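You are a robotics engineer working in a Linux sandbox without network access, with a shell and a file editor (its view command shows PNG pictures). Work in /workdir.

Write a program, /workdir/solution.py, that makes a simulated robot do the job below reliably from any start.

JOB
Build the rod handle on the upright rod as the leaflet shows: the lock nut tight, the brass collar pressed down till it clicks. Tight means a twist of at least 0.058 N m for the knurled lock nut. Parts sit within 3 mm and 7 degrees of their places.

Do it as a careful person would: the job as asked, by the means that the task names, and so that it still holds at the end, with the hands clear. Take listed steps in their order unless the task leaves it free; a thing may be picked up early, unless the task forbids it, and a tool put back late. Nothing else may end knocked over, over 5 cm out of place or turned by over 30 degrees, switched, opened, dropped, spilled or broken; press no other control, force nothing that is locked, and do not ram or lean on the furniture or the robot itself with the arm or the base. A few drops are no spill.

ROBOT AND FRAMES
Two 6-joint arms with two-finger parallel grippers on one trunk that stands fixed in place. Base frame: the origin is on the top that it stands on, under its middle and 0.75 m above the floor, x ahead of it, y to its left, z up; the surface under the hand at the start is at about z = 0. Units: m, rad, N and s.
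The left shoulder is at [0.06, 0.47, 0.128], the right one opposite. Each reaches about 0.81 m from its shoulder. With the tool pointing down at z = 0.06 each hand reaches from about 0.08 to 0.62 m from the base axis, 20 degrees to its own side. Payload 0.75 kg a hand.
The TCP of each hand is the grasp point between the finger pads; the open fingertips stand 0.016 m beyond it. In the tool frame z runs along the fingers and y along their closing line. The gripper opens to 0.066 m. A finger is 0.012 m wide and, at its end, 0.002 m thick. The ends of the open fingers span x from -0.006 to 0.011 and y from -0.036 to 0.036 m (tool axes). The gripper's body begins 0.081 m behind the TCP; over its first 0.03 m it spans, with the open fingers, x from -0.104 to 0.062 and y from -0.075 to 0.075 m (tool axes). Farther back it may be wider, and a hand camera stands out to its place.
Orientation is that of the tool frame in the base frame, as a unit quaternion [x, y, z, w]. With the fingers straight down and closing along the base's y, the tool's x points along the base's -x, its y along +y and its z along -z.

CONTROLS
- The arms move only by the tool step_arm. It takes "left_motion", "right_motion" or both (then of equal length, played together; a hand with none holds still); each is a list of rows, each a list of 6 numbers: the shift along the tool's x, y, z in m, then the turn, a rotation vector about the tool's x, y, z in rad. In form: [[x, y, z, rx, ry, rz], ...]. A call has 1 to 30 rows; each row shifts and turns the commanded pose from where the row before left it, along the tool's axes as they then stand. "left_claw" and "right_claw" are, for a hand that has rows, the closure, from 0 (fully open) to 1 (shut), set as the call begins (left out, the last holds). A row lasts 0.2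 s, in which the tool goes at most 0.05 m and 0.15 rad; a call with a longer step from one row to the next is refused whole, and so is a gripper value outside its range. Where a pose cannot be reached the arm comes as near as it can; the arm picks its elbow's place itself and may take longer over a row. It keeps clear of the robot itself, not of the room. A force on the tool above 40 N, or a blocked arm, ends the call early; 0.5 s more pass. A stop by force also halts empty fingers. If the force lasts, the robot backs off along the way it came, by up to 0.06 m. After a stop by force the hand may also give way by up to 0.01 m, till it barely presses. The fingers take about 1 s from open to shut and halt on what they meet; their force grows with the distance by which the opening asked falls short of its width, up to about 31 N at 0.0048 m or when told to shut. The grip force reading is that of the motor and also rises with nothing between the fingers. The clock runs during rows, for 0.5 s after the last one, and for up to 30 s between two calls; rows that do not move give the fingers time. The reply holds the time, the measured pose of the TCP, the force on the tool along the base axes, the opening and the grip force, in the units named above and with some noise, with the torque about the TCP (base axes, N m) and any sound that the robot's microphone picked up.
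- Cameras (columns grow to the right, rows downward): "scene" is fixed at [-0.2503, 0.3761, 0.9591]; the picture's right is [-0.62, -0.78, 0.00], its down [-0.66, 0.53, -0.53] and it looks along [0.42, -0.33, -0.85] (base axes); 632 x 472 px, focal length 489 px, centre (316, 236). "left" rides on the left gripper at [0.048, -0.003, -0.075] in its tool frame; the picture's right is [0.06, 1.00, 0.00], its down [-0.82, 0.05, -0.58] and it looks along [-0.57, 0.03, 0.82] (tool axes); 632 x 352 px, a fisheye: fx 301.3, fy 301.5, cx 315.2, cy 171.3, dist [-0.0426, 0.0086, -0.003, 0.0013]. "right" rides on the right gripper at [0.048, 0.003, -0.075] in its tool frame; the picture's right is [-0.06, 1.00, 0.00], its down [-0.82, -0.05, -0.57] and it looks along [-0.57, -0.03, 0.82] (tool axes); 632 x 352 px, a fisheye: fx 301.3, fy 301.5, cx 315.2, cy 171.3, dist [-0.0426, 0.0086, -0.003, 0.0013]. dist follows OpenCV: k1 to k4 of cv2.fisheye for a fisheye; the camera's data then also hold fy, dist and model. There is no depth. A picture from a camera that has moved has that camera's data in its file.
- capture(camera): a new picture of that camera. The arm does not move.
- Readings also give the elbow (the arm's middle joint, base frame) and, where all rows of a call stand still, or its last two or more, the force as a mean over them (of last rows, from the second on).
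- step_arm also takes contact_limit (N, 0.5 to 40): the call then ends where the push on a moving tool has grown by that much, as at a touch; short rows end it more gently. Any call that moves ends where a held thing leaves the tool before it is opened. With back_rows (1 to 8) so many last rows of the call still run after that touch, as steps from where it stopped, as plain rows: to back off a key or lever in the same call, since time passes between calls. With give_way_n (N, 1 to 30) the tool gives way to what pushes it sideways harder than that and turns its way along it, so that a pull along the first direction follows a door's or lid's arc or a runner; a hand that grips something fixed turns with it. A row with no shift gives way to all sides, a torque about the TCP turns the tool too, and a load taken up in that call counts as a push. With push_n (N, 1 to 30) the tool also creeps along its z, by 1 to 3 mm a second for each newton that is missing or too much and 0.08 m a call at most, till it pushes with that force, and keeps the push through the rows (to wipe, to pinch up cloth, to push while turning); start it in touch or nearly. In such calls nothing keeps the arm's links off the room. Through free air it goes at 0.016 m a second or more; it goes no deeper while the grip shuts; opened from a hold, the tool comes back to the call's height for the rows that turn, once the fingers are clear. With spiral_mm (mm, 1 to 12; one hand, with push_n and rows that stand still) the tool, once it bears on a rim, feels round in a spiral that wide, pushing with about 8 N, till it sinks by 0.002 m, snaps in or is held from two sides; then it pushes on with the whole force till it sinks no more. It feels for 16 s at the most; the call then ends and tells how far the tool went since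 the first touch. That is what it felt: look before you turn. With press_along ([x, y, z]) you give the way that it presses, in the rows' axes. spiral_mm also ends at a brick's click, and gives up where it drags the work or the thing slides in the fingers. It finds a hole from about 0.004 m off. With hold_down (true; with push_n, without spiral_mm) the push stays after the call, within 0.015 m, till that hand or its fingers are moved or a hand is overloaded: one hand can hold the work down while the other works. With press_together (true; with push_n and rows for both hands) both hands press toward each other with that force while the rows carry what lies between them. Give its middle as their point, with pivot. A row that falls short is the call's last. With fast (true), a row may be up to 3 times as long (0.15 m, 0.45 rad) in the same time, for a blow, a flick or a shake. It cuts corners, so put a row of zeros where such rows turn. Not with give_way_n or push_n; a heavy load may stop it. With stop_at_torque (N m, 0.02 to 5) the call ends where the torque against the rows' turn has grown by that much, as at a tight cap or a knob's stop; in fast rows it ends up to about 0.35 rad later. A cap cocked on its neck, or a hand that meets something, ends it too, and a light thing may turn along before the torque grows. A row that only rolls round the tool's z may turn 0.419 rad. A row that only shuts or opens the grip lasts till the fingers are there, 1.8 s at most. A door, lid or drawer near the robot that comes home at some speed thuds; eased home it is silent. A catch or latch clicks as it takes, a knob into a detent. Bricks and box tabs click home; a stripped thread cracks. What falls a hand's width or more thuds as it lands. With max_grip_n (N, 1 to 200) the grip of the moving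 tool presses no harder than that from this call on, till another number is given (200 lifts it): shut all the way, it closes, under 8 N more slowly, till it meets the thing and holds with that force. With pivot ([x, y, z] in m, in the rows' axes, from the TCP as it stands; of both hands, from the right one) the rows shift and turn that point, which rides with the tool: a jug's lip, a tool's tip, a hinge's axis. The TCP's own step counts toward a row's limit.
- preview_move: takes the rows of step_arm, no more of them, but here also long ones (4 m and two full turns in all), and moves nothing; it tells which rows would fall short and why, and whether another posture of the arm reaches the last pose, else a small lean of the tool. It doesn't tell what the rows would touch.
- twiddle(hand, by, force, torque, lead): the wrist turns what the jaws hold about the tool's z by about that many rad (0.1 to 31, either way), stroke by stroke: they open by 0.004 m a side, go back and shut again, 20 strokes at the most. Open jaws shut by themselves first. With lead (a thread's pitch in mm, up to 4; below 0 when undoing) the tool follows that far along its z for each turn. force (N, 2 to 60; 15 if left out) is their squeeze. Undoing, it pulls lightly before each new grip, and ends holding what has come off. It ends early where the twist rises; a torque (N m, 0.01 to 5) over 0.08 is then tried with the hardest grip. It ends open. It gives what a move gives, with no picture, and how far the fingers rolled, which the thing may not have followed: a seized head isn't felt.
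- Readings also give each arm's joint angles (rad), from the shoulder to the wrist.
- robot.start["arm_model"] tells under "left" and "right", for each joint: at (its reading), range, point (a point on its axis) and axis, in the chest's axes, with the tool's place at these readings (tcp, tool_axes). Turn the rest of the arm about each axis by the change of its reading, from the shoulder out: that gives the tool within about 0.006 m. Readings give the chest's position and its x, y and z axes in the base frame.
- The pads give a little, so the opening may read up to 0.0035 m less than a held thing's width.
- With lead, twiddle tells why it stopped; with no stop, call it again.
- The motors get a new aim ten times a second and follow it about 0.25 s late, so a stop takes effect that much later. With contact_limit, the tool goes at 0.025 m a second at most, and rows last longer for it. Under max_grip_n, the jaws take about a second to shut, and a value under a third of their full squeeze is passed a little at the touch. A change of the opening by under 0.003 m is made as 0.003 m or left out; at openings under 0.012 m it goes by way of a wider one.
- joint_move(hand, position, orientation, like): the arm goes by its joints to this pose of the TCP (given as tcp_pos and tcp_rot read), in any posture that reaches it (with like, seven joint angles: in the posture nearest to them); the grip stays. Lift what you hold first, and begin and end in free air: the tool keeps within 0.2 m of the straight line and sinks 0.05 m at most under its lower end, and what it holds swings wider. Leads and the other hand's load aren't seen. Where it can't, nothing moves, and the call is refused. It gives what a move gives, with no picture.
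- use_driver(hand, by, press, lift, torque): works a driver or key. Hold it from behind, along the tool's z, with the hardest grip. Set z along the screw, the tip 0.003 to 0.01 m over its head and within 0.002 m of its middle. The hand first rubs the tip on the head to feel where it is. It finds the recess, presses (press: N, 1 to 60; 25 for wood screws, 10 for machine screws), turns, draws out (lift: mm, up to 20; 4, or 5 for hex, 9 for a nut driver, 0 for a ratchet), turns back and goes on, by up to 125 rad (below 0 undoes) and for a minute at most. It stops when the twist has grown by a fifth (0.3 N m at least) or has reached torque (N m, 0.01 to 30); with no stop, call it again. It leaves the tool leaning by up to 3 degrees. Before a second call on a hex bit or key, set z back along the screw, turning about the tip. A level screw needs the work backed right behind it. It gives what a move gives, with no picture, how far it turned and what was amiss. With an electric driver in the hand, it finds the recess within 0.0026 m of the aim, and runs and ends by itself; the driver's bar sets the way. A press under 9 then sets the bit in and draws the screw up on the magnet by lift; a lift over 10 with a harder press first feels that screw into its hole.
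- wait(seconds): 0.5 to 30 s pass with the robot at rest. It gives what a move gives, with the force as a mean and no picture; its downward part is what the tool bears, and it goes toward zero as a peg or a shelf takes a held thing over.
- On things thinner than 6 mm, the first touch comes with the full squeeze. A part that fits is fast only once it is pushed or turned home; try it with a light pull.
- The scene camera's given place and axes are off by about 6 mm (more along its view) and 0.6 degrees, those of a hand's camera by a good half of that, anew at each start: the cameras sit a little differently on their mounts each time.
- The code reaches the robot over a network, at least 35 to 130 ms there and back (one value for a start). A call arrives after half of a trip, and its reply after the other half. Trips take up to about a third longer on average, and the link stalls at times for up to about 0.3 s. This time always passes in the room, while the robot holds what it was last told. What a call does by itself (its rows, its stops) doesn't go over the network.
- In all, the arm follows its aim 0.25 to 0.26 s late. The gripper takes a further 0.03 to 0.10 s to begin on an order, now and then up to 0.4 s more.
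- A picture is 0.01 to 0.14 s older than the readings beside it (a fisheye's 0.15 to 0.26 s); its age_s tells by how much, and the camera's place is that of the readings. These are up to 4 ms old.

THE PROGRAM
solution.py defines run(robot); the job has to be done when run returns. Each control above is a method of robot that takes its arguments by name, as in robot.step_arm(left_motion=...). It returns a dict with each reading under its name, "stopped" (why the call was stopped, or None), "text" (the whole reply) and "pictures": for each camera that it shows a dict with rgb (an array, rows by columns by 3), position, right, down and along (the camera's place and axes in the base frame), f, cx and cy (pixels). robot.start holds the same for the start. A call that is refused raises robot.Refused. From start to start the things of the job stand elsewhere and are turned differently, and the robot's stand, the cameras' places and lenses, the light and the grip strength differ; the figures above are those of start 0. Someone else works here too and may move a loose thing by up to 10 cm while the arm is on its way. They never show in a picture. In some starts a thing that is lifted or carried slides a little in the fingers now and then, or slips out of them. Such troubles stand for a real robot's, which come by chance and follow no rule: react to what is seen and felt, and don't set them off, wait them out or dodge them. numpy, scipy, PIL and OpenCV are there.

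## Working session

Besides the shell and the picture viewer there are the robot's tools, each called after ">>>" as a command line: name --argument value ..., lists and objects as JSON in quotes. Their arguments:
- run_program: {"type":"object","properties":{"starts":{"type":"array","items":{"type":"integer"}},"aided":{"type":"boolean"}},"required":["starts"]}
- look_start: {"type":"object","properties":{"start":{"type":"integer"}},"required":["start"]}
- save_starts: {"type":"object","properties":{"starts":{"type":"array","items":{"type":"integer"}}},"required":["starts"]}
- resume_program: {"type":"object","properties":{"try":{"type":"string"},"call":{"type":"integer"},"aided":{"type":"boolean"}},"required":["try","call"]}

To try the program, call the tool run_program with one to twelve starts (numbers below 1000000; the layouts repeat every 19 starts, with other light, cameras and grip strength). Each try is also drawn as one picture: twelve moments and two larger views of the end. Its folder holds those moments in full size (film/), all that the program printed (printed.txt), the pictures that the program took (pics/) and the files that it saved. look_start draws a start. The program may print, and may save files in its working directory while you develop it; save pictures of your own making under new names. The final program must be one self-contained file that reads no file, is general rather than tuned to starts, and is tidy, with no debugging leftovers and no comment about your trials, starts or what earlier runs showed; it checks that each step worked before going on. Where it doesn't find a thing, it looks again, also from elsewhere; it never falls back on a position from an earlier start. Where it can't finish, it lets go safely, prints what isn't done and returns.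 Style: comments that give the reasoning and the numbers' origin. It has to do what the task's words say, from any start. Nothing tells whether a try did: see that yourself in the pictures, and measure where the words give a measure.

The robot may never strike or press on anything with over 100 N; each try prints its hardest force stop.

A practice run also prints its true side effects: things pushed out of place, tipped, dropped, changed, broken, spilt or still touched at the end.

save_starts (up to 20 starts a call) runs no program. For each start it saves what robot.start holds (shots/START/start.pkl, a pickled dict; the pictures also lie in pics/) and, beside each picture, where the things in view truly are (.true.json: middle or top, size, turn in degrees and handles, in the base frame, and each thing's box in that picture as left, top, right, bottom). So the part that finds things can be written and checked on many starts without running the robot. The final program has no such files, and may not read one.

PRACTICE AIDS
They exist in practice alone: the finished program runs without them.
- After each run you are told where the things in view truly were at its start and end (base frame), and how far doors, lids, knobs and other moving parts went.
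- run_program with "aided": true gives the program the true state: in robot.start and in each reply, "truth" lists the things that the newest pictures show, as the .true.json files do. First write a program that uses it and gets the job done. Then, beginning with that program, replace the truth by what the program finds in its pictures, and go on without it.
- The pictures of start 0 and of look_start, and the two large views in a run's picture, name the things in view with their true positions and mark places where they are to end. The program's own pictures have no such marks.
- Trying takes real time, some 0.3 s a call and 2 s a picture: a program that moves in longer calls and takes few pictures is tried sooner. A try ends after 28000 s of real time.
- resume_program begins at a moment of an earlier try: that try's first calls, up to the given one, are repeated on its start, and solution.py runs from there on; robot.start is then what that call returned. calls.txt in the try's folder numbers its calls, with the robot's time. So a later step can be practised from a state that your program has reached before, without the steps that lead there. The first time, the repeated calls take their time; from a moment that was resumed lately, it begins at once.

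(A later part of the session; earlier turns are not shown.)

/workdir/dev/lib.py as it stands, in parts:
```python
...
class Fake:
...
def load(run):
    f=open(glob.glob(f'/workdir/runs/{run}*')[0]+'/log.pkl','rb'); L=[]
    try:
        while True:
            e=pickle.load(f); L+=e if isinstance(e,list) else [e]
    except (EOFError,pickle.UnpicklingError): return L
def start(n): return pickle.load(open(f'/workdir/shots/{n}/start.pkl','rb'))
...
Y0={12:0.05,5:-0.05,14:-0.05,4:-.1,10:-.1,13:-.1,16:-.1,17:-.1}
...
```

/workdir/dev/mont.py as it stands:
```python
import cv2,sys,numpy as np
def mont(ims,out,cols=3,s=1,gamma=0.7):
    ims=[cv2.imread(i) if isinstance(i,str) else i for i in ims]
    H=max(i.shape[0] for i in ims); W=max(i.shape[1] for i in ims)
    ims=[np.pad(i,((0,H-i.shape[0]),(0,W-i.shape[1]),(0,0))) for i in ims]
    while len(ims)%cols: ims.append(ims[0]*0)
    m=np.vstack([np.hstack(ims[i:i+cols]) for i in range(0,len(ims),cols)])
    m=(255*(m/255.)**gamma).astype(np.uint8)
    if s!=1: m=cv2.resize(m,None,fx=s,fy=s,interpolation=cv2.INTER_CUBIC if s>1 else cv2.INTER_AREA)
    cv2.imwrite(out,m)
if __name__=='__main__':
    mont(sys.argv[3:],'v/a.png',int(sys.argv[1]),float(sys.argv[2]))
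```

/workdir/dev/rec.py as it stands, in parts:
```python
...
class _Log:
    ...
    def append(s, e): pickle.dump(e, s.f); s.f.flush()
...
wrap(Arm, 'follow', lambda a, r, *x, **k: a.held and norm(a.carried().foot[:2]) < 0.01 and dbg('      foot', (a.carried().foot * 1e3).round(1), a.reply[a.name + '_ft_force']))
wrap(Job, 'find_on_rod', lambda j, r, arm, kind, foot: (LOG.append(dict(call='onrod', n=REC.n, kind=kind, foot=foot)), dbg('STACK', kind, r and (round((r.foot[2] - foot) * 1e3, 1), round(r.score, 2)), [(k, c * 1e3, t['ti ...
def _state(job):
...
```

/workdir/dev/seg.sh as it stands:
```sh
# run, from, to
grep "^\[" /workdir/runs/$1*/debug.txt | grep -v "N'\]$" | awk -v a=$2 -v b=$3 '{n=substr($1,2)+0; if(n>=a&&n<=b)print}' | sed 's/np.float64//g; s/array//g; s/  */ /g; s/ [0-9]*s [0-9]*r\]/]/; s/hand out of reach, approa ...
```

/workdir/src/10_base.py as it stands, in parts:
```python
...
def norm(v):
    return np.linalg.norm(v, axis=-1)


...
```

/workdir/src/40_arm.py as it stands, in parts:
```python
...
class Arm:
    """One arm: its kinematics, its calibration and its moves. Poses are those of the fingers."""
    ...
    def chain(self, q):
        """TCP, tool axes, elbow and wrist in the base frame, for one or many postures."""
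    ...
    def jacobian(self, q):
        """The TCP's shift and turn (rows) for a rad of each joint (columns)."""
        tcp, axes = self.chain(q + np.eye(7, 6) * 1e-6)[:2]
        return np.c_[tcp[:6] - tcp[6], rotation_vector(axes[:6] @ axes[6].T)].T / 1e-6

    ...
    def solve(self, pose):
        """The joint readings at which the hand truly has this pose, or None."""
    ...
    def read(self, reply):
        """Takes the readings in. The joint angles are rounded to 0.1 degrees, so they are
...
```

>>> run_program --starts '[70,71,72,73,74,75,57,58]' --aided true

```text
start 70: the program crashed; ended at 161 s after 104 calls; force stops 1, the hardest at 41 N; side effects: none; picture: runs/030_start70/film.png
truly, at the start (base frame, m): rubber butt ring middle [0.124, 0.181, 0.016], turned 150.0 degrees; pale cork ring middle [0.023, 0.081, 0.006], turned -106.0 degrees; pale cork ring middle [0.281, -0.061, 0.016], turned -34.0 degrees; dark cork ring middle [0.163, 0.095, 0.016], turned -90.0 degrees; pale cork ring middle [0.214, 0.061, 0.016], turned -100.0 degrees; dark cork ring middle [0.109, 0.095, 0.016], turned 164.0 degrees; reel seat middle [0.253, -0.208, 0.043], turned -99.0 degrees; sliding hood middle [0.185, -0.223, 0.017], turned -63.0 degrees; dark cork ring middle [0.3, 0.167, 0.016], turned 106.0 degrees; pale cork ring middle [0.029, 0.19, 0.006], turned -65.0 degrees; cork nose cone middle [0.316, -0.12, 0.015], turned 95.0 degrees; knurled lock nut middle [0.126, 0.035, 0.016], turned -145.0 degrees; brass collar middle [0.144, -0.28, 0.015], turned -84.0 degrees; rod stand middle [0.183, -0.1, 0.125], turned -90.0 degrees; leaflet middle [0.457, -0.338, 0.133], turned -93.0 degrees; rod work board middle [0.183,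 -0.1, 0.008], turned -90.0 degrees
truly, at the end (base frame, m): rubber butt ring middle [0.183, -0.1, 0.042], turned -148.0 degrees; pale cork ring middle [0.023, 0.081, 0.006], turned -106.0 degrees; pale cork ring middle [0.281, -0.061, 0.016], turned -33.0 degrees; dark cork ring middle [0.163, 0.095, 0.016], turned -90.0 degrees; pale cork ring middle [0.214, 0.061, 0.016], turned -100.0 degrees; dark cork ring middle [0.109, 0.095, 0.016], turned 164.0 degrees; reel seat middle [0.253, -0.208, 0.043], turned -99.0 degrees; sliding hood middle [0.185, -0.223, 0.017], turned -63.0 degrees; dark cork ring middle [0.3, 0.167, 0.016], turned 106.0 degrees; pale cork ring middle [0.029, 0.19, 0.006], turned -65.0 degrees; cork nose cone middle [0.316, -0.12, 0.015], turned 95.0 degrees; knurled lock nut middle [0.126, 0.035, 0.016], turned -145.0 degrees; brass collar middle [0.144, -0.28, 0.015], turned -84.0 degrees; rod stand middle [0.183, -0.1, 0.125], turned -90.0 degrees; rod work board middle [0.183, -0.1, 0.008], turned -90.0 degrees; leaflet middle [0.457, -0.338, 0.133], turned -93.0 degrees
Trying again: stopped in row 24 (left hand): the force on the tool passed its limit at 41 N (the readings are from after the stop); the commanded pose is now the measured one
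Traceback (most recent call last):
  File "solution.py", line 1778, in run
    _run(REC)
    ~~~~^^^^^
  File "solution.py", line 1841, in _run
    _run3(robot)
    ~~~~~^^^^^^^
  File "solution.py", line 1730, in run
    job.persist(*steps[0][1:])
    ~~~~~~~~~~~^^^^^^^^^^^^^^^
  File "solution.py", line 1801, in g
    r = f(self, *a, **k); after(self, r, *a, **k); return r
  File "solution.py", line 1699, in persist
    return step(*arguments)
  File "solution.py", line 1560, in put_on
    part = self.find_on_rod(self.nearer_first()[0], kind, foot, threaded=False)
  File "solution.py", line 1801, in g
    r = f(self, *a, **k); after(self, r, *a, **k); return r
                          ~~~~~^^^^^^^^^^^^^^^^^^
TypeError: <lambda>() got an unexpected keyword argument 'threaded'

start 71: the program ran to its end; ended at 1119 s after 805 calls; force stops 0; side effects: none; picture: runs/030_start71/film.png
truly, at the start (base frame, m): rubber butt ring middle [0.046, 0.275, 0.006], turned 14.0 degrees; pale cork ring middle [0.043, 0.164, 0.006], turned -119.0 degrees; pale cork ring middle [0.316, 0.04, 0.012], turned -112.0 degrees; dark cork ring middle [0.163, 0.145, 0.016], turned -90.0 degrees; pale cork ring middle [0.264, 0.132, 0.016], turned 108.0 degrees; dark cork ring middle [0.095, 0.183, 0.016], turned 79.0 degrees; reel seat middle [0.27, -0.26, 0.043], turned -83.0 degrees; sliding hood middle [0.205, -0.247, 0.017], turned 33.0 degrees; dark cork ring middle [0.25, -0.164, 0.016], turned -88.0 degrees; pale cork ring middle [0.079, 0.102, 0.016], turned 98.0 degrees; cork nose cone middle [0.32, -0.272, 0.015], turned 169.0 degrees; knurled lock nut middle [0.026, -0.251, 0.006], turned 72.0 degrees; brass collar middle [0.08, -0.309,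 0.015], turned -101.0 degrees; leaflet middle [0.469, -0.285, 0.133], turned -95.0 degrees; rod stand middle [0.183, -0.05, 0.125], turned -90.0 degrees; rod work board middle [0.183, -0.05, 0.008], turned -90.0 degrees
truly, at the end (base frame, m): rubber butt ring middle [0.183, -0.051, 0.042], turned -171.0 degrees; pale cork ring middle [0.183, -0.051, 0.092], turned 144.0 degrees; pale cork ring middle [0.183, -0.051, 0.196], turned 123.0 degrees; dark cork ring middle [0.183, -0.051, 0.08], turned -4.0 degrees; pale cork ring middle [0.183, -0.051, 0.054], turned 153.0 degrees; dark cork ring middle [0.183, -0.051, 0.105], turned -161.0 degrees; reel seat middle [0.183, -0.051, 0.144], turned -101.0 degrees; sliding hood middle [0.183, -0.051, 0.156], turned -99.0 degrees; dark cork ring middle [0.183, -0.051, 0.184], turned 162.0 degrees; pale cork ring middle [0.183, -0.051, 0.067], turned 176.0 degrees; cork nose cone middle [0.183, -0.051, 0.213], turned -57.0 degrees; knurled lock nut middle [0.183, -0.051, 0.169], turned -147.0 degrees; brass collar middle [0.183, -0.051, 0.228], turned 112.0 degrees; leaflet middle [0.469, -0.285, 0.133], turned -95.0 degrees; paint box middle [0.449, -0.74, 0.008], turned -175.0 degrees
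42 preferred
The handle is built.

start 72: the program ran to its end; ended at 1108 s after 823 calls; force stops 0; side effects: none; picture: runs/030_start72/film.png
truly, at the start (base frame, m): rubber butt ring middle [0.104, 0.21, 0.016], turned -120.0 degrees; pale cork ring middle [0.041, 0.195, 0.006], turned -20.0 degrees; pale cork ring middle [0.335, 0.061, 0.006], turned 113.0 degrees; dark cork ring middle [0.185, 0.278, 0.016], turned 148.0 degrees; pale cork ring middle [0.288, 0.288, 0.016], turned -128.0 degrees; dark cork ring middle [0.026, 0.284, 0.006], turned -19.0 degrees; reel seat middle [0.208, -0.256, 0.043], turned -162.0 degrees; sliding hood middle [0.156, -0.262, 0.017], turned -150.0 degrees; dark cork ring middle [0.283, 0.146, 0.016], turned -119.0 degrees; pale cork ring middle [0.028, 0.134, 0.006], turned -41.0 degrees; cork nose cone middle [0.281, -0.188, 0.02], turned 9.0 degrees; knurled lock nut middle [0.055, -0.226, 0.012], turned 180.0 degrees; brass collar middle [0.208, -0.161, 0.015], turned -128.0 degrees; rod stand middle [0.183, 0.0, 0.125], turned -90.0 degrees; rod work board middle [0.183, 0.0, 0.008], turned -90.0 degrees; leaflet middle [0.472, -0.233, 0.133], turned -82.0 degrees
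truly, at the end (base frame, m): rubber butt ring middle [0.183, -0.001, 0.042], turned -35.0 degrees; pale cork ring middle [0.183, -0.001, 0.196], turned 57.0 degrees; pale cork ring middle [0.184, -0.001, 0.054], turned 124.0 degrees; dark cork ring middle [0.183, -0.001, 0.105], turned -142.0 degrees; pale cork ring middle [0.183, -0.001, 0.067], turned -75.0 degrees; dark cork ring middle [0.183, 0.0, 0.184], turned 139.0 degrees; reel seat middle [0.184, -0.001, 0.144], turned 140.0 degrees; sliding hood middle [0.183, -0.001, 0.156], turned 140.0 degrees; dark cork ring middle [0.183, 0.0, 0.08], turned -83.0 degrees; pale cork ring middle [0.183, 0.0, 0.092], turned -138.0 degrees; cork nose cone middle [0.183, -0.001, 0.213], turned 2.0 degrees; knurled lock nut middle [0.184, -0.001, 0.169], turned 111.0 degrees; brass collar middle [0.183, 0.0, 0.228], turned -115.0 degrees; leaflet middle [0.472, -0.233, 0.133], turned -82.0 degrees; paint box middle [0.449, -0.69, 0.008], turned -175.0 degrees
42 preferred
The handle is built.

start 73: the program ran to its end; ended at 968 s after 779 calls; force stops 0; side effects: none; picture: runs/030_start73/film.png
truly, at the start (base frame, m): rubber butt ring middle [0.03, -0.119, 0.006], turned -136.0 degrees; pale cork ring middle [0.176, 0.012, 0.016], turned 153.0 degrees; pale cork ring middle [0.309, 0.138, 0.014], turned 149.0 degrees; dark cork ring middle [0.208, 0.178, 0.016], turned 93.0 degrees; pale cork ring middle [0.225, 0.058, 0.016], turned 170.0 degrees; dark cork ring middle [0.112, 0.145, 0.016], turned 77.0 degrees; reel seat middle [0.386, -0.119, 0.012], turned 118.0 degrees; sliding hood middle [0.165, -0.305, 0.017], turned 73.0 degrees; dark cork ring middle [0.345, 0.001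, 0.006], turned -21.0 degrees; pale cork ring middle [0.082, 0.094, 0.016], turned -41.0 degrees; cork nose cone middle [0.242, -0.252, 0.02], turned 11.0 degrees; knurled lock nut middle [0.118, -0.296, 0.016], turned 159.0 degrees; brass collar middle [0.147, -0.353, 0.015], turned -4.0 degrees; leaflet middle [0.511, -0.354, 0.133], turned -87.0 degrees; rod stand middle [0.183, -0.1, 0.125], turned -90.0 degrees; steel parts dish middle [0.629, 0.5, 0.021], turned 90.0 degrees
truly, at the end (base frame, m): rubber butt ring middle [0.184, -0.102, 0.042], turned -69.0 degrees; pale cork ring middle [0.184, -0.102, 0.092], turned 96.0 degrees; pale cork ring middle [0.183, -0.102, 0.196], turned 27.0 degrees; dark cork ring middle [0.184, -0.102, 0.184], turned 167.0 degrees; pale cork ring middle [0.184, -0.102, 0.054], turned 147.0 degrees; dark cork ring middle [0.184, -0.102, 0.105], turned 174.0 degrees; reel seat middle [0.184, -0.102, 0.144], turned -159.0 degrees; sliding hood middle [0.184, -0.102, 0.156], turned 5.0 degrees; dark cork ring middle [0.184, -0.102, 0.08], turned -12.0 degrees; pale cork ring middle [0.184, -0.102, 0.067], turned 31.0 degrees; cork nose cone middle [0.183, -0.102, 0.213], turned -53.0 degrees; knurled lock nut middle [0.184, -0.102, 0.169], turned 84.0 degrees; brass collar middle [0.184, -0.102, 0.228], turned -110.0 degrees; leaflet middle [0.511, -0.354, 0.133], turned -87.0 degrees
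42 preferred
The handle is built.

start 74: the program crashed; ended at 152 s after 103 calls; force stops 1, the hardest at 40 N; side effects: none; picture: runs/030_start74/film.png
truly, at the start (base frame, m): rubber butt ring middle [0.135, 0.107, 0.016], turned 116.0 degrees; pale cork ring middle [0.088, 0.228, 0.006], turned -139.0 degrees; pale cork ring middle [0.275, 0.023, 0.016], turned 116.0 degrees; dark cork ring middle [0.189, 0.086, 0.016], turned -45.0 degrees; pale cork ring middle [0.313, -0.143, 0.012], turned -109.0 degrees; dark cork ring middle [0.065, 0.109, 0.016], turned -142.0 degrees; reel seat middle [0.258, -0.233, 0.043], turned -7.0 degrees; sliding hood middle [0.08, -0.291, 0.017], turned -67.0 degrees; dark cork ring middle [0.272, 0.229, 0.006], turned -37.0 degrees; pale cork ring middle [0.163, 0.16, 0.016], turned -90.0 degrees; cork nose cone middle [0.328, -0.021, 0.01], turned -153.0 degrees; knurled lock nut middle [0.191, -0.287, 0.016], turned 103.0 degrees; brass collar middle [0.018, -0.175, 0.005], turned -174.0 degrees; leaflet middle [0.507, -0.374, 0.133], turned -97.0 degrees; rod stand middle [0.183, -0.1, 0.125], turned -90.0 degrees; rod work board middle [0.183, -0.1, 0.008], turned -90.0 degrees
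truly, at the end (base frame, m): rubber butt ring middle [0.183, -0.1, 0.042], turned 179.0 degrees; pale cork ring middle [0.088, 0.228, 0.006], turned -139.0 degrees; pale cork ring middle [0.275, 0.023, 0.016], turned 116.0 degrees; dark cork ring middle [0.189, 0.086, 0.016], turned -45.0 degrees; pale cork ring middle [0.313, -0.143, 0.012], turned -109.0 degrees; dark cork ring middle [0.065, 0.109, 0.016], turned -142.0 degrees; reel seat middle [0.258, -0.233, 0.043], turned -7.0 degrees; sliding hood middle [0.08, -0.291, 0.017], turned -67.0 degrees; dark cork ring middle [0.272, 0.229, 0.006], turned -37.0 degrees; pale cork ring middle [0.163, 0.16, 0.016], turned -90.0 degrees; cork nose cone middle [0.328, -0.021, 0.01], turned -153.0 degrees; knurled lock nut middle [0.191, -0.287, 0.016], turned 103.0 degrees; brass collar middle [0.018, -0.175, 0.005], turned -174.0 degrees; rod stand middle [0.183, -0.1, 0.125], turned -90.0 degrees; rod work board middle [0.183, -0.1, 0.008], turned -90.0 degrees; leaflet middle [0.507, -0.374, 0.133], turned -97.0 degrees
Trying again: stopped in row 24 (left hand): the force on the tool passed its limit at 40 N (the readings are from after the stop); the commanded pose is now the measured one
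Traceback (most recent call last):
  File "solution.py", line 1778, in run
    _run(REC)
    ~~~~^^^^^
  File "solution.py", line 1841, in _run
    _run3(robot)
    ~~~~~^^^^^^^
  File "solution.py", line 1730, in run
    job.persist(*steps[0][1:])
    ~~~~~~~~~~~^^^^^^^^^^^^^^^
  File "solution.py", line 1801, in g
    r = f(self, *a, **k); after(self, r, *a, **k); return r
  File "solution.py", line 1699, in persist
    return step(*arguments)
  File "solution.py", line 1560, in put_on
    part = self.find_on_rod(self.nearer_first()[0], kind, foot, threaded=False)
  File "solution.py", line 1801, in g
    r = f(self, *a, **k); after(self, r, *a, **k); return r
                          ~~~~~^^^^^^^^^^^^^^^^^^
TypeError: <lambda>() got an unexpected keyword argument 'threaded'

start 75: the program ran to its end; ended at 1025 s after 736 calls; force stops 0; side effects: none; picture: runs/030_start75/film.png
truly, at the start (base frame, m): rubber butt ring middle [0.018, 0.303, 0.006], turned -152.0 degrees; pale cork ring middle [0.175, 0.241, 0.016], turned 91.0 degrees; pale cork ring middle [0.243, 0.222, 0.016], turned -79.0 degrees; dark cork ring middle [0.086, 0.164, 0.016], turned -143.0 degrees; pale cork ring middle [0.345, 0.151, 0.006], turned 130.0 degrees; dark cork ring middle [0.086, 0.3, 0.012], turned 82.0 degrees; reel seat middle [0.302, -0.17, 0.043], turned -117.0 degrees; sliding hood middle [0.031, -0.13, 0.007], turned 97.0 degrees; dark cork ring middle [0.343, 0.005, 0.006], turned -169.0 degrees; pale cork ring middle [0.025, 0.181, 0.006], turned -67.0 degrees; cork nose cone middle [0.213, -0.226, 0.02], turned 87.0 degrees; knurled lock nut middle [0.083, -0.17, 0.016], turned -76.0 degrees; brass collar middle [0.135, -0.179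, 0.015], turned -172.0 degrees; rod stand middle [0.183, 0.0, 0.125], turned -90.0 degrees; rod work board middle [0.183, 0.0, 0.008], turned -90.0 degrees; leaflet middle [0.514, -0.268, 0.133], turned -81.0 degrees
truly, at the end (base frame, m): rubber butt ring middle [0.183, 0.0, 0.042], turned 34.0 degrees; pale cork ring middle [0.183, 0.0, 0.092], turned 177.0 degrees; pale cork ring middle [0.183, 0.0, 0.067], turned -22.0 degrees; dark cork ring middle [0.183, 0.0, 0.105], turned -75.0 degrees; pale cork ring middle [0.183, 0.0, 0.054], turned 149.0 degrees; dark cork ring middle [0.183, 0.0, 0.184], turned -115.0 degrees; reel seat middle [0.183, 0.0, 0.144], turned -140.0 degrees; sliding hood middle [0.183, 0.0, 0.156], turned -176.0 degrees; dark cork ring middle [0.183, 0.0, 0.08], turned -149.0 degrees; pale cork ring middle [0.183, 0.0, 0.196], turned 177.0 degrees; cork nose cone middle [0.183, 0.0, 0.213], turned 25.0 degrees; knurled lock nut middle [0.183, 0.0, 0.169], turned -99.0 degrees; brass collar middle [0.183, 0.0, 0.228], turned 110.0 degrees; leaflet middle [0.514, -0.268, 0.133], turned -81.0 degrees; paint box middle [0.449, -0.69, 0.008], turned -175.0 degrees
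42 preferred
The handle is built.

start 57: the program ran to its end; ended at 1216 s after 876 calls; force stops 0; side effects: none; picture: runs/030_start57/film.png
truly, at the start (base frame, m): rubber butt ring middle [0.204, 0.209, 0.016], turned -93.0 degrees; pale cork ring middle [0.196, 0.264, 0.016], turned -17.0 degrees; pale cork ring middle [0.265, 0.243, 0.016], turned -12.0 degrees; dark cork ring middle [0.077, 0.219, 0.016], turned 7.0 degrees; pale cork ring middle [0.308, -0.031, 0.014], turned -124.0 degrees; dark cork ring middle [0.023, 0.284, 0.006], turned 138.0 degrees; reel seat middle [0.334, -0.203, 0.021], turned -90.0 degrees; sliding hood middle [0.116, -0.209, 0.017], turned 39.0 degrees; dark cork ring middle [0.281, 0.124, 0.016], turned 39.0 degrees; pale cork ring middle [0.019, 0.198, 0.006], turned -40.0 degrees; cork nose cone middle [0.311, -0.093, 0.016], turned 156.0 degrees; knurled lock nut middle [0.057, -0.151, 0.012], turned 176.0 degrees; brass collar middle [0.035, -0.202, 0.005], turned 33.0 degrees; rod stand middle [0.183, 0.0, 0.125], turned -90.0 degrees; rod work board middle [0.183, 0.0, 0.008], turned -90.0 degrees; leaflet middle [0.46, -0.266, 0.133], turned -86.0 degrees
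truly, at the end (base frame, m): rubber butt ring middle [0.183, -0.001, 0.042], turned -20.0 degrees; pale cork ring middle [0.183, -0.001, 0.067], turned 53.0 degrees; pale cork ring middle [0.183, 0.0, 0.054], turned 44.0 degrees; dark cork ring middle [0.183, -0.001, 0.105], turned 108.0 degrees; pale cork ring middle [0.183, -0.001, 0.092], turned -123.0 degrees; dark cork ring middle [0.183, -0.001, 0.184], turned -56.0 degrees; reel seat middle [0.183, -0.001, 0.144], turned 29.0 degrees; sliding hood middle [0.183, -0.001, 0.156], turned -37.0 degrees; dark cork ring middle [0.183, 0.0, 0.079], turned 73.0 degrees; pale cork ring middle [0.183, -0.001, 0.196], turned 176.0 degrees; cork nose cone middle [0.183, 0.0, 0.213], turned -89.0 degrees; knurled lock nut middle [0.183, -0.001, 0.169], turned 44.0 degrees; brass collar middle [0.183, 0.0, 0.228], turned 164.0 degrees; leaflet middle [0.461, -0.266, 0.133], turned -86.0 degrees; paint box middle [0.449, -0.69, 0.008], turned -175.0 degrees
Trying again: the pale cork ring is no longer where it was
The handle is built.

start 58: the program ran to its end; ended at 1215 s after 874 calls; force stops 0; side effects: none; picture: runs/030_start58/film.png
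truly, at the start (base frame, m): rubber butt ring middle [0.101, 0.233, 0.016], turned -26.0 degrees; pale cork ring middle [0.055, 0.12, 0.013], turned 31.0 degrees; pale cork ring middle [0.342, 0.314, 0.006], turned -86.0 degrees; dark cork ring middle [0.207, 0.247, 0.016], turned -88.0 degrees; pale cork ring middle [0.209, -0.156, 0.016], turned -63.0 degrees; dark cork ring middle [0.021, 0.205, 0.006], turned 45.0 degrees; reel seat middle [0.225, -0.251, 0.043], turned 108.0 degrees; sliding hood middle [0.169, -0.244, 0.017], turned -2.0 degrees; dark cork ring middle [0.272, 0.07, 0.016], turned -110.0 degrees; pale cork ring middle [0.085, 0.326, 0.006], turned 10.0 degrees; cork nose cone middle [0.31, -0.056, 0.017], turned 29.0 degrees; knurled lock nut middle [0.065, -0.232, 0.016], turned 106.0 degrees; brass collar middle [0.12, -0.252, 0.015], turned -118.0 degrees; rod stand middle [0.183, 0.0, 0.125], turned -90.0 degrees; rod work board middle [0.183, 0.0, 0.008], turned -90.0 degrees; leaflet middle [0.471, -0.282, 0.133], turned -87.0 degrees
truly, at the end (base frame, m): rubber butt ring middle [0.183, 0.0, 0.042], turned 73.0 degrees; pale cork ring middle [0.183, 0.001, 0.067], turned 81.0 degrees; pale cork ring middle [0.183, 0.0, 0.054], turned -44.0 degrees; dark cork ring middle [0.183, 0.001, 0.105], turned -24.0 degrees; pale cork ring middle [0.183, 0.001, 0.092], turned 161.0 degrees; dark cork ring middle [0.183, 0.0, 0.184], turned -111.0 degrees; reel seat middle [0.183, 0.001, 0.144], turned 67.0 degrees; sliding hood middle [0.184, 0.001, 0.156], turned -56.0 degrees; dark cork ring middle [0.183, 0.001, 0.079], turned -73.0 degrees; pale cork ring middle [0.183, 0.0, 0.196], turned -168.0 degrees; cork nose cone middle [0.183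, 0.001, 0.213], turned 128.0 degrees; knurled lock nut middle [0.183, 0.001, 0.169], turned -45.0 degrees; brass collar middle [0.183, 0.0, 0.228], turned 165.0 degrees; leaflet middle [0.471, -0.282, 0.133], turned -87.0 degrees; paint box middle [0.449, -0.69, 0.008], turned -175.0 degrees
42 preferred
The handle is built.
```

```bash
cd /workdir && sed -i 's/lambda j, r, arm, kind, foot: (LOG/lambda j, r, arm, kind, foot, **k: (LOG/' dev/rec.py; for s in 70 74; do sh dev/seg.sh 030_start$s 84 99; done; cat > dev/mv.py <<'EOF'
exec(open('/workdir/dev/lib.py').read())
L=load(sys.argv[1]); a,b=int(sys.argv[2]),int(sys.argv[3])
for e in L:
    if a<=e['n']<=b and e['call']=='step_arm':
        h='left' if 'left_motion' in e['kw'] else 'right'; r=e['r']
        print(e['n'],h[0],len(e['kw'][h+'_motion']),r[h+'_tcp_pos'],np.delete(r[h+'_joint angles'],2).round(3),r[h+'_ft_force'],r[h+'_ft_torque'],r[h+'_opening'])
EOF
python3 dev/mv.py 030_start70 88 100;  python3 dev/mv.py 030_start74 88 100; grep -l "passed its limit" runs/*/debug.txt
```

```text
[84] foot [ -1.1 -0.3 238. ] [0.3, 0.8, 4.7]
[85] foot [ 0.8 0.4 237.6] [0.2, -1.6, -4.0]
[86] foot [ -0.5 -0.9 241.4] [-0.1, 1.7, -5.5]
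[87] settle 4.9 [-0.7 -1.1 -0.2]
[88] foot [ -0.7 -1.3 238.5] [8.0, -16.7, 5.7]
[89] foot [ -0.6 -0.4 237.4] [6.7, -16.8, 6.0]
[90] foot [ -0.1 0.6 236.1] [-0.1, 6.5, -2.4]
[91] foot [ -0. 0.3 233.3] [4.0, -3.0, 5.8]
[92] foot [ -0.2 0.1 231.4] [-0.6, 2.8, 2.9]
[93] foot [ 0.1 0.7 225.4] [2.8, -4.6, 6.0]
[95] look left matches 165 corr [ 0.2 -0. 0.2] [-0.05 -0.05 -0. ]
[95] measure moved 0.1 lean 45 op 28.3 rubber [ 0.2 0.8 230.7] tilt 0.2 score 0.74 err [0.2 0.8 0.7] true tilt 1 yaw -147.0
[96] >> step_arm ['stops so far: 1, the hardest at 41 N', 'stopped in row 24 (left hand): the force on the tool passed its limit at 41 N (the readings are from after the 
[96] TROUBLE Traceback (most recent call last):
[85] look left matches 175 corr [0. 0. 0.4] [-0.03 0. 0.01]
[85] measure moved 0.1 lean 45 op 29.0 rubber [ 7.4 24.3 259.1] tilt 0.7 score 0.76 err [0.4 0.3 1.1] true tilt 1 yaw -175.0
[86] foot [ 1.4 -0.9 242.6] [-6.5, 15.6, -6.2]
[87] foot [ -0.9 -0.6 238.9] [-2.5, 5.9, -1.5]
[88] foot [ -1.6 -0.9 240.4] [0.7, -6.2, -0.7]
[89] foot [ -0.6 -0.7 241. ] [-1.9, 1.2, -6.7]
[89] settle 2.8 [-0.6 -0.7 -1. ]
[90] foot [ 0.2 -0.3 236.4] [8.9, -17.4, 6.3]
[91] foot [ 0.2 0.6 234.3] [4.7, -15.8, 3.6]
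[92] foot [ 0.4 0.7 227.9] [8.1, -17.6, 5.0]
[93] foot [ 0.3 -0.3 224.9] [8.2, -14.8, 5.1]
[95] look left matches 178 corr [-0.3 0.2 0.2] [ 0. 0.04 -0.02]
[95] measure moved 0.0 lean 45 op 29.0 rubber [ -0.1 -0. 230.7] tilt 0.1 score 0.71 err [-0.1 -0. 0.7] true tilt 0 yaw -175.0
[96] >> step_arm ['stops so far: 1, the hardest at 40 N', 'stopped in row 24 (left hand): the force on the tool passed its limit at 40 N (the readings are from after the 
[96] TROUBLE Traceback (most recent call last):
88 l 1 [0.1807, -0.1002, 0.261] [1.199 0.361 1.183 0.6   0.988 2.222] [8.0, -16.7, 5.7] [0.29, -0.03, -0.11] 0.0283
89 l 1 [0.181, -0.0991, 0.2598] [1.197 0.353 1.206 0.611 0.969 2.217] [6.7, -16.8, 6.0] [0.23, 0.12, -0.12] 0.0283
90 l 1 [0.1814, -0.0982, 0.2585] [1.199 0.351 1.206 0.604 0.972 2.215] [-0.1, 6.5, -2.4] [0.11, 0.2, -0.1] 0.0283
91 l 1 [0.1815, -0.0985, 0.2557] [1.199 0.353 1.215 0.604 0.962 2.213] [4.0, -3.0, 5.8] [0.25, 0.0, -0.2] 0.0283
92 l 1 [0.1816, -0.0987, 0.2538] [1.197 0.354 1.222 0.616 0.958 2.206] [-0.6, 2.8, 2.9] [0.02, -0.13, 0.03] 0.0283
93 l 1 [0.1819, -0.0983, 0.2477] [1.197 0.354 1.237 0.616 0.948 2.196] [2.8, -4.6, 6.0] [0.21, 0.02, -0.19] 0.0283
96 l 24 [0.1854, -0.0997, 0.1144] [1.196 0.45  1.562 0.955 0.606 1.742] [-3.7, 10.6, -2.0] [-0.16, -0.11, 0.23] 0.0294
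97 l 5 [0.1854, -0.0998, 0.1148] [1.196 0.45  1.56  0.951 0.607 1.742] [-3.1, 8.1, -1.1] [-0.19, -0.07, 0.23] 0.0294
98 l 5 [0.1854, -0.1, 0.115] [1.196 0.45  1.56  0.951 0.607 1.742] [1.3, 0.9, 0.4] [0.06, 0.1, -0.06] 0.0444
99 l 5 [0.2011, -0.0571, 0.1188] [1.122 0.351 1.703 1.009 0.644 1.628] [4.5, -12.5, -2.8] [-0.03, -0.26, 0.19] 0.0444
100 l 16 [0.2529, 0.4703, 0.3168] [-0.033 -0.513  1.752  0.031  1.88  -0.014] [7.7, -0.4, 5.8] [-0.09, -0.32, 0.02] 0.0444
88 l 1 [0.1832, -0.0955, 0.2618] [1.189 0.363 1.171 0.6   1.025 2.206] [0.7, -6.2, -0.7] [0.23, 0.01, -0.15] 0.029
89 l 1 [0.1842, -0.0952, 0.2624] [1.185 0.363 1.171 0.604 1.026 2.203] [-1.9, 1.2, -6.7] [-0.25, -0.07, 0.2] 0.029
90 l 1 [0.1851, -0.0947, 0.2578] [1.187 0.353 1.201 0.607 0.997 2.197] [8.9, -17.4, 6.3] [0.3, 0.03, -0.15] 0.029
91 l 1 [0.1852, -0.0937, 0.2556] [1.185 0.351 1.211 0.614 0.991 2.182] [4.7, -15.8, 3.6] [0.27, 0.04, -0.16] 0.029
92 l 1 [0.1855, -0.0936, 0.2492] [1.185 0.351 1.232 0.621 0.974 2.169] [8.1, -17.6, 5.0] [0.27, 0.01, -0.19] 0.029
93 l 1 [0.1855, -0.0945, 0.2461] [1.185 0.351 1.244 0.627 0.96  2.159] [8.2, -14.8, 5.1] [0.32, 0.07, -0.25] 0.029
96 l 24 [0.1893, -0.0939, 0.0895] [1.183 0.482 1.592 0.998 0.592 1.644] [1.1, -1.8, 1.2] [-0.09, -0.19, 0.14] 0.0295
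97 l 5 [0.1892, -0.0938, 0.0894] [1.183 0.482 1.592 0.998 0.592 1.644] [1.2, -2.3, 0.6] [0.11, 0.02, -0.13] 0.0295
98 l 5 [0.1893, -0.0938, 0.0895] [1.183 0.482 1.592 0.998 0.592 1.644] [-1.1, 0.3, -0.5] [-0.03, -0.01, 0.04] 0.0436
99 l 5 [0.2048, -0.05, 0.0938] [1.11  0.382 1.738 1.052 0.628 1.541] [4.5, -14.0, -3.9] [-0.03, -0.29, 0.21] 0.0436
100 l 16 [0.2519, 0.4712, 0.3146] [-0.03  -0.513  1.759  0.024  1.881 -0.019] [7.5, -1.2, 6.8] [-0.07, -0.29, 0.02] 0.0436
runs/024_start52/debug.txt
runs/030_start70/debug.txt
runs/030_start74/debug.txt
```

```bash
cd /workdir && cat > dev/g5.py <<'EOF'
exec(open('/workdir/dev/lib.py').read())
A={h:Arm(Fake(start(0)),h,(np.zeros(3),np.eye(3))) for h in ('left','right')}
def tau(r,h):
    q=np.delete(r[h+'_joint angles'],2); return q,A[h].jacobian(q).T@np.r_[r[h+'_ft_force'],r[h+'_ft_torque']]
for d in sorted(sum([glob.glob(f'/workdir/runs/{a}*') for a in sys.argv[1:]],[])):
    name=os.path.basename(d); L=load(name); print('==',name)
    last=None; prev={}; fr={h:[[[],[]] for _ in range(6)] for h in A}
    for e in L:
        if e['call']=='view': last=e
        if e['call']!='step_arm': continue
        h='left' if 'left_motion' in e['kw'] else 'right'; r=e['r']; q,t=tau(r,h); rows=np.array(e['kw'][h+'_motion'])
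        if last and last['held'] and last['n']==e['n']-1 and norm(last['hand'][0][:2])<0.016 and len(rows)>10:
            print('  ',e['n'],h[0],last['held'][0].ljust(6),len(rows),np.round((np.subtract(r[h+'_tcp_pos'],prev[h]))*1e3,1),r[h+'_ft_force'],t.round(2),'STOP' if r['stopped'] else '')
        elif norm(np.subtract(r[h+'_tcp_pos'][:2],(0.183,Y0.get(int(name.split('start')[1])%19,0))))>0.03 and r[h+'_tcp_pos'][2]>0.05:
            ax=A[h].chain(q)[1]; dq=np.linalg.solve(A[h].jacobian(q),np.r_[ax@rows[-3:,:3].sum(0),ax@rows[-3:,3:].sum(0)])
            for j in range(6):
                if abs(dq[j])>0.04: fr[h][j][int(dq[j]>0)].append(t[j])
        prev[h]=r[h+'_tcp_pos']
    for h in A: print('  free',h,' '.join('%.1f(%.1f)/%.1f(%.1f)'%(np.mean(a),np.std(a),np.mean(b),np.std(b)) for a,b in fr[h][:5] if a and b))
EOF
python3 dev/g5.py 030 024_start52 2>/dev/null
```

```text
== 024_start52
   122 l rubber 23 [   2.4   -1.6 -147. ] [-1.4, 2.9, -0.8] [ 0.14  0.45  1.16 -0.2   0.21  0.06] STOP
   167 l pale   22 [   2.9   -0.6 -170.2] [0.4, -2.6, 5.1] [ 0.38 -2.65 -2.43  0.57  0.07 -0.03] 
   206 l pale   21 [   2.1   -1.5 -158.9] [2.4, -3.0, 5.3] [-0.66 -2.82 -2.93  0.67 -0.4   0.03] 
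   245 l dark   19 [   2.2   -1.3 -149.8] [1.5, -3.1, 6.3] [-0.15 -3.25 -3.14  0.68 -0.33 -0.03] 
   293 l pale   17 [   1.9   -0.9 -133.4] [3.2, -2.6, 6.5] [-1.05 -3.31 -3.31  0.56 -0.61 -0.08] 
   340 l dark   16 [   1.    -0.5 -122.2] [2.3, -1.6, 6.9] [-0.72 -3.37 -3.01  0.49 -0.42 -0.07] 
   392 r seat   13 [  0.5  -0.9 -99.4] [0.1, -2.5, 7.2] [-0.07 -2.76 -1.68  0.28  0.43 -0.09] 
  free left -0.4(1.2)/-0.4(1.5) 1.6(1.2)/0.0(1.3) 3.4(1.1)/-2.9(1.1) -0.0(0.6)/0.1(0.8) 0.3(2.4)/-0.4(2.2)
  free right -0.4(0.7)/-0.2(1.0) 0.8(0.9)/-0.3(1.1) 2.8(1.0)/-2.8(0.9) 0.0(0.4)/0.2(0.6) 0.3(1.6)/-0.8(1.5)
== 030_start57
   101 l rubber 23 [   0.6    3.8 -187.5] [0.3, 0.5, 6.4] [-0.08 -2.94 -1.91  0.4   0.28 -0.03] 
   143 l pale   22 [   0.4    3.2 -175.7] [3.0, -1.8, 5.4] [-0.89 -2.58 -2.63  0.43 -0.27 -0.06] 
   186 l pale   21 [   0.6    2.7 -163.8] [0.9, -0.8, 5.8] [-0.02 -2.63 -2.17  0.39  0.15 -0.09] 
   233 l dark   19 [   0.5    2.7 -147.1] [-0.3, -4.9, 6.2] [ 1.03 -2.9  -3.31  0.82  0.07 -0.07] 
   303 l pale   17 [   0.7    2.7 -138.2] [0.8, -2.1, 5.8] [ 0.16 -2.62 -2.55  0.54 -0.03 -0.07] 
   345 l dark   15 [   0.2    2.7 -120.9] [-0.3, -2.4, 6.2] [ 0.71 -2.73 -2.6   0.65  0.13 -0.05] 
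   392 r seat   13 [ -3.7  -0.5 -95.2] [3.4, -4.2, 7.9] [-2.29 -3.29 -1.62  0.89  0.43  0.03] 
  free left -0.5(1.1)/-0.2(1.2) 1.3(1.0)/-0.4(1.4) 3.1(1.0)/-2.9(0.8) 0.0(0.5)/0.2(0.7) 0.4(1.7)/-1.0(1.9)
  free right -0.3(0.8)/-0.2(1.0) 0.9(1.0)/0.5(1.1) 2.9(1.5)/-2.7(0.8) -0.1(0.4)/0.1(0.6) 0.7(1.7)/-0.8(1.7)
== 030_start58
   92 l rubber 24 [  -2.6   -1.  -184. ] [-1.8, -1.3, 8.2] [ 1.32 -3.7  -2.56  0.67  0.75 -0.09] 
   132 l pale   22 [  -2.4   -0.8 -169.8] [-1.2, -4.4, 5.7] [ 1.34 -2.72 -2.82  0.8   0.28 -0.03] 
   171 l pale   20 [  -2.4   -1.  -160.6] [1.5, -1.5, 5.7] [-0.26 -2.57 -2.34  0.43 -0.1  -0.06] 
   212 l dark   19 [  -1.9   -1.2 -147.5] [0.4, -1.9, 4.8] [ 0.29 -2.09 -1.98  0.42  0.02 -0.05] 
   252 r pale   17 [  -3.4   -2.2 -134.3] [0.7, 2.1, 6.0] [ 0.16 -2.66 -2.52  0.51 -0.14 -0.04] 
   293 l dark   16 [  -2.3   -0.4 -122.1] [1.1, -3.9, 6.0] [ 0.21 -2.66 -3.08  0.7  -0.39 -0.05] 
   338 r seat   13 [ -3.3  -2.  -95.8] [2.2, 0.8, 5.1] [-0.75 -2.09 -2.03  0.23 -0.35 -0.  ] 
  free left -0.2(1.2)/-0.1(1.0) 0.9(0.9)/0.4(0.8) 3.3(1.0)/-2.8(0.8) 0.1(0.4)/-0.1(0.7) 0.6(1.9)/-0.6(1.9)
  free right -0.2(0.9)/-0.3(1.0) 0.8(0.9)/0.3(1.2) 3.2(1.5)/-3.0(0.8) -0.0(0.5)/0.1(0.6) 0.4(1.7)/-0.6(1.9)
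== 030_start70
   96 l rubber 24 [   3.5   -1.4 -133.3] [-3.7, 10.6, -2.0] [ 0.56  1.11  3.49 -0.58  1.33  0.03] STOP
  free left -0.2(1.1)/0.3(1.2) 0.5(0.6)/0.4(0.7) 2.0(2.9)/-2.8(0.6) -0.0(0.4)/-0.2(0.5) 0.9(2.3)/-0.7(2.3)
  free right -0.3(0.5)/0.1(0.9) 0.1(0.1)/0.1(0.9) 3.8(0.5)/-3.2(0.5) 0.0(0.4)/0.6(0.3) 0.4(1.3)/-0.7(2.0)
== 030_start71
   97 l rubber 23 [   2.7   -2.  -181.8] [-0.8, -0.9, 7.6] [ 0.84 -3.8  -2.59  0.62  0.42 -0.07] 
   144 l pale   22 [   2.    -1.2 -171.4] [1.8, -6.7, 6.3] [ 0.13 -3.6  -4.27  0.9  -0.74 -0.06] 
   186 l pale   20 [   2.3   -1.4 -159.2] [-0.4, -3.8, 6.3] [ 0.92 -3.21 -3.03  0.78 -0.05 -0.01] 
   226 l dark   19 [   2.    -0.9 -147.6] [0.3, -4.1, 6.6] [ 0.58 -3.46 -3.42  0.75 -0.37 -0.08] 
   278 l pale   17 [   1.4   -1.1 -134.7] [0.7, -3.1, 6.7] [ 0.27 -3.34 -3.15  0.7  -0.32 -0.05] 
   320 l dark   15 [   1.8   -0.3 -121.3] [0.1, -2.6, 6.4] [ 0.49 -3.11 -2.8   0.69 -0.2  -0.01] 
   369 r seat   13 [ -0.1  -1.7 -98.8] [-2.2, -1.1, 6.6] [ 1.05 -2.69 -1.65  0.5   0.59 -0.16] 
  free left -0.5(1.2)/0.0(1.5) 1.4(1.1)/0.1(1.2) 3.6(1.1)/-3.1(0.9) -0.0(0.5)/-0.0(0.8) 0.8(2.2)/-0.1(2.3)
  free right -0.3(0.6)/-0.3(1.0) 0.8(0.8)/-0.4(1.0) 2.6(1.3)/-2.5(0.9) -0.1(0.4)/0.4(0.5) 0.1(1.3)/-1.1(1.4)
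== 030_start72
   96 l rubber 24 [  -0.3    0.1 -177.9] [1.9, 8.2, 14.0] [-1.65 -5.88 -2.1   0.28  0.64 -0.04] 
   139 l pale   22 [  -0.1    0.5 -169.2] [1.1, -4.6, 5.4] [ 0.31 -2.66 -3.12  0.72 -0.22 -0.05] 
   185 l pale   20 [  -0.3    0.6 -156.9] [3.0, -2.2, 5.3] [-0.86 -2.48 -2.66  0.4  -0.47 -0.07] 
   223 l dark   19 [   0.     0.4 -146.7] [2.4, -2.0, 4.7] [-0.63 -2.13 -2.3   0.37 -0.37 -0.05] 
   283 l pale   11 [  0.    1.3 -87.8] [0.2, -2.0, 6.6] [ 0.33 -2.78 -2.53  0.74 -0.21 -0.  ] 
   323 l dark   15 [   0.     0.6 -122. ] [0.4, -0.6, 6.9] [ 0.16 -3.03 -2.4   0.47  0.02 -0.11] 
   373 r seat   13 [ -1.4   0.9 -95.3] [3.4, 6.2, 6.4] [-0.52 -2.57 -3.96  0.84 -1.06 -0.06] 
  free left -0.4(1.1)/-0.4(1.3) 1.0(1.0)/-0.1(1.3) 3.1(1.6)/-2.8(0.9) -0.0(0.6)/0.2(0.6) 0.6(1.8)/-0.6(2.1)
  free right -0.4(0.7)/-0.3(1.2) 0.7(1.0)/0.2(1.2) 3.1(1.7)/-2.8(1.0) -0.1(0.5)/0.4(0.6) 0.6(1.6)/-0.9(1.9)
== 030_start73
   98 r rubber 24 [   4.8    6.7 -180. ] [4.1, 5.1, 8.0] [-0.53 -3.24 -4.47  1.19 -0.02 -0.07] 
   139 r pale   22 [   4.     5.8 -169.1] [3.0, 4.4, 6.3] [-0.25 -2.46 -3.55  0.98 -0.03 -0.05] 
   182 l pale   21 [   1.6   -1.1 -159.9] [-0.7, -6.4, 7.0] [ 1.47 -4.01 -3.94  1.01 -0.51 -0.07] 
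   246 l dark   19 [   1.3   -0.3 -141.3] [-0.7, -6.0, 7.0] [ 1.43 -3.87 -3.79  1.01 -0.49 -0.05] 
   292 r pale   17 [   3.4    4.1 -132.2] [0.0, 3.2, 7.7] [ 0.75 -2.6  -2.95  1.02  0.49 -0.04] 
   333 l dark   16 [   0.7   -0.2 -117. ] [0.2, -3.1, 6.0] [ 0.56 -3.13 -2.74  0.6  -0.33 -0.08] 
   383 r seat   13 [  5.6   2.8 -97.8] [-9.5, -5.8, 9.6] [ 2.18 -2.91  1.48 -1.38  1.41  0.15] 
  free left -0.7(1.2)/-0.5(1.6) 1.6(1.1)/0.4(1.3) 3.4(1.3)/-3.1(1.1) -0.2(0.5)/0.2(0.6) 0.1(2.3)/-0.4(2.3)
  free right -0.5(0.9)/-0.1(1.4) 1.2(1.0)/-0.9(1.2) 3.2(1.5)/-2.9(1.0) 0.1(0.6)/0.3(0.8) 0.1(1.6)/-0.5(2.0)
== 030_start74
   96 l rubber 24 [   3.8    0.6 -156.6] [1.1, -1.8, 1.2] [-0.53 -0.92 -1.19  0.12 -0.62 -0.06] STOP
  free left -0.0(1.1)/-0.0(1.3) 0.6(0.9)/0.5(0.9) 2.0(2.8)/-2.9(0.5) -0.1(0.5)/-0.3(0.6) 0.9(2.2)/-0.6(2.5)
  free right -0.4(0.5)/0.4(0.6) 0.2(0.1)/0.1(1.0) 3.8(0.6)/-3.0(0.3) 0.2(0.5)/0.2(0.6) -0.0(1.3)/-0.6(1.9)
== 030_start75
   100 l rubber 24 [  -5.5   -0.6 -186.8] [1.3, -3.0, 4.9] [-0.12 -2.52 -2.64  0.52 -0.26 -0.04] 
   142 l pale   22 [  -4.8   -0.3 -171.6] [-1.5, -3.0, 6.6] [ 1.34 -3.06 -2.67  0.72  0.38 -0.08] 
   178 l pale   20 [  -5.4   -0.8 -161.1] [0.5, -2.1, 5.8] [ 0.26 -2.66 -2.44  0.5  -0.03 -0.07] 
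   222 l dark   19 [  -3.8   -0.3 -148. ] [0.5, -1.1, 6.2] [ 0.09 -2.75 -2.27  0.52  0.01 -0.  ] 
   260 l pale   17 [  -3.9   -0.4 -135.8] [1.2, -3.1, 6.4] [ 0.06 -2.94 -3.05  0.63 -0.34 -0.07] 
   301 l dark   15 [  -3.5   -0.2 -120. ] [2.5, -1.8, 6.5] [-0.97 -3.12 -3.11  0.45 -0.86 -0.03] 
   349 r seat   13 [  -2.3   -1.2 -101. ] [0.2, 3.3, 6.4] [ 0.56 -2.65 -2.84  0.76 -0.24 -0.01] 
  free left -0.2(1.1)/-0.7(1.3) 1.2(0.9)/0.1(1.1) 3.2(1.2)/-2.9(1.0) -0.0(0.5)/0.2(0.7) 0.5(2.1)/-0.8(2.0)
  free right -0.4(0.7)/-0.3(1.1) 0.9(1.1)/0.2(1.1) 3.0(1.8)/-2.8(1.0) -0.2(0.5)/0.4(0.5) 0.4(1.7)/-0.8(1.9)
```

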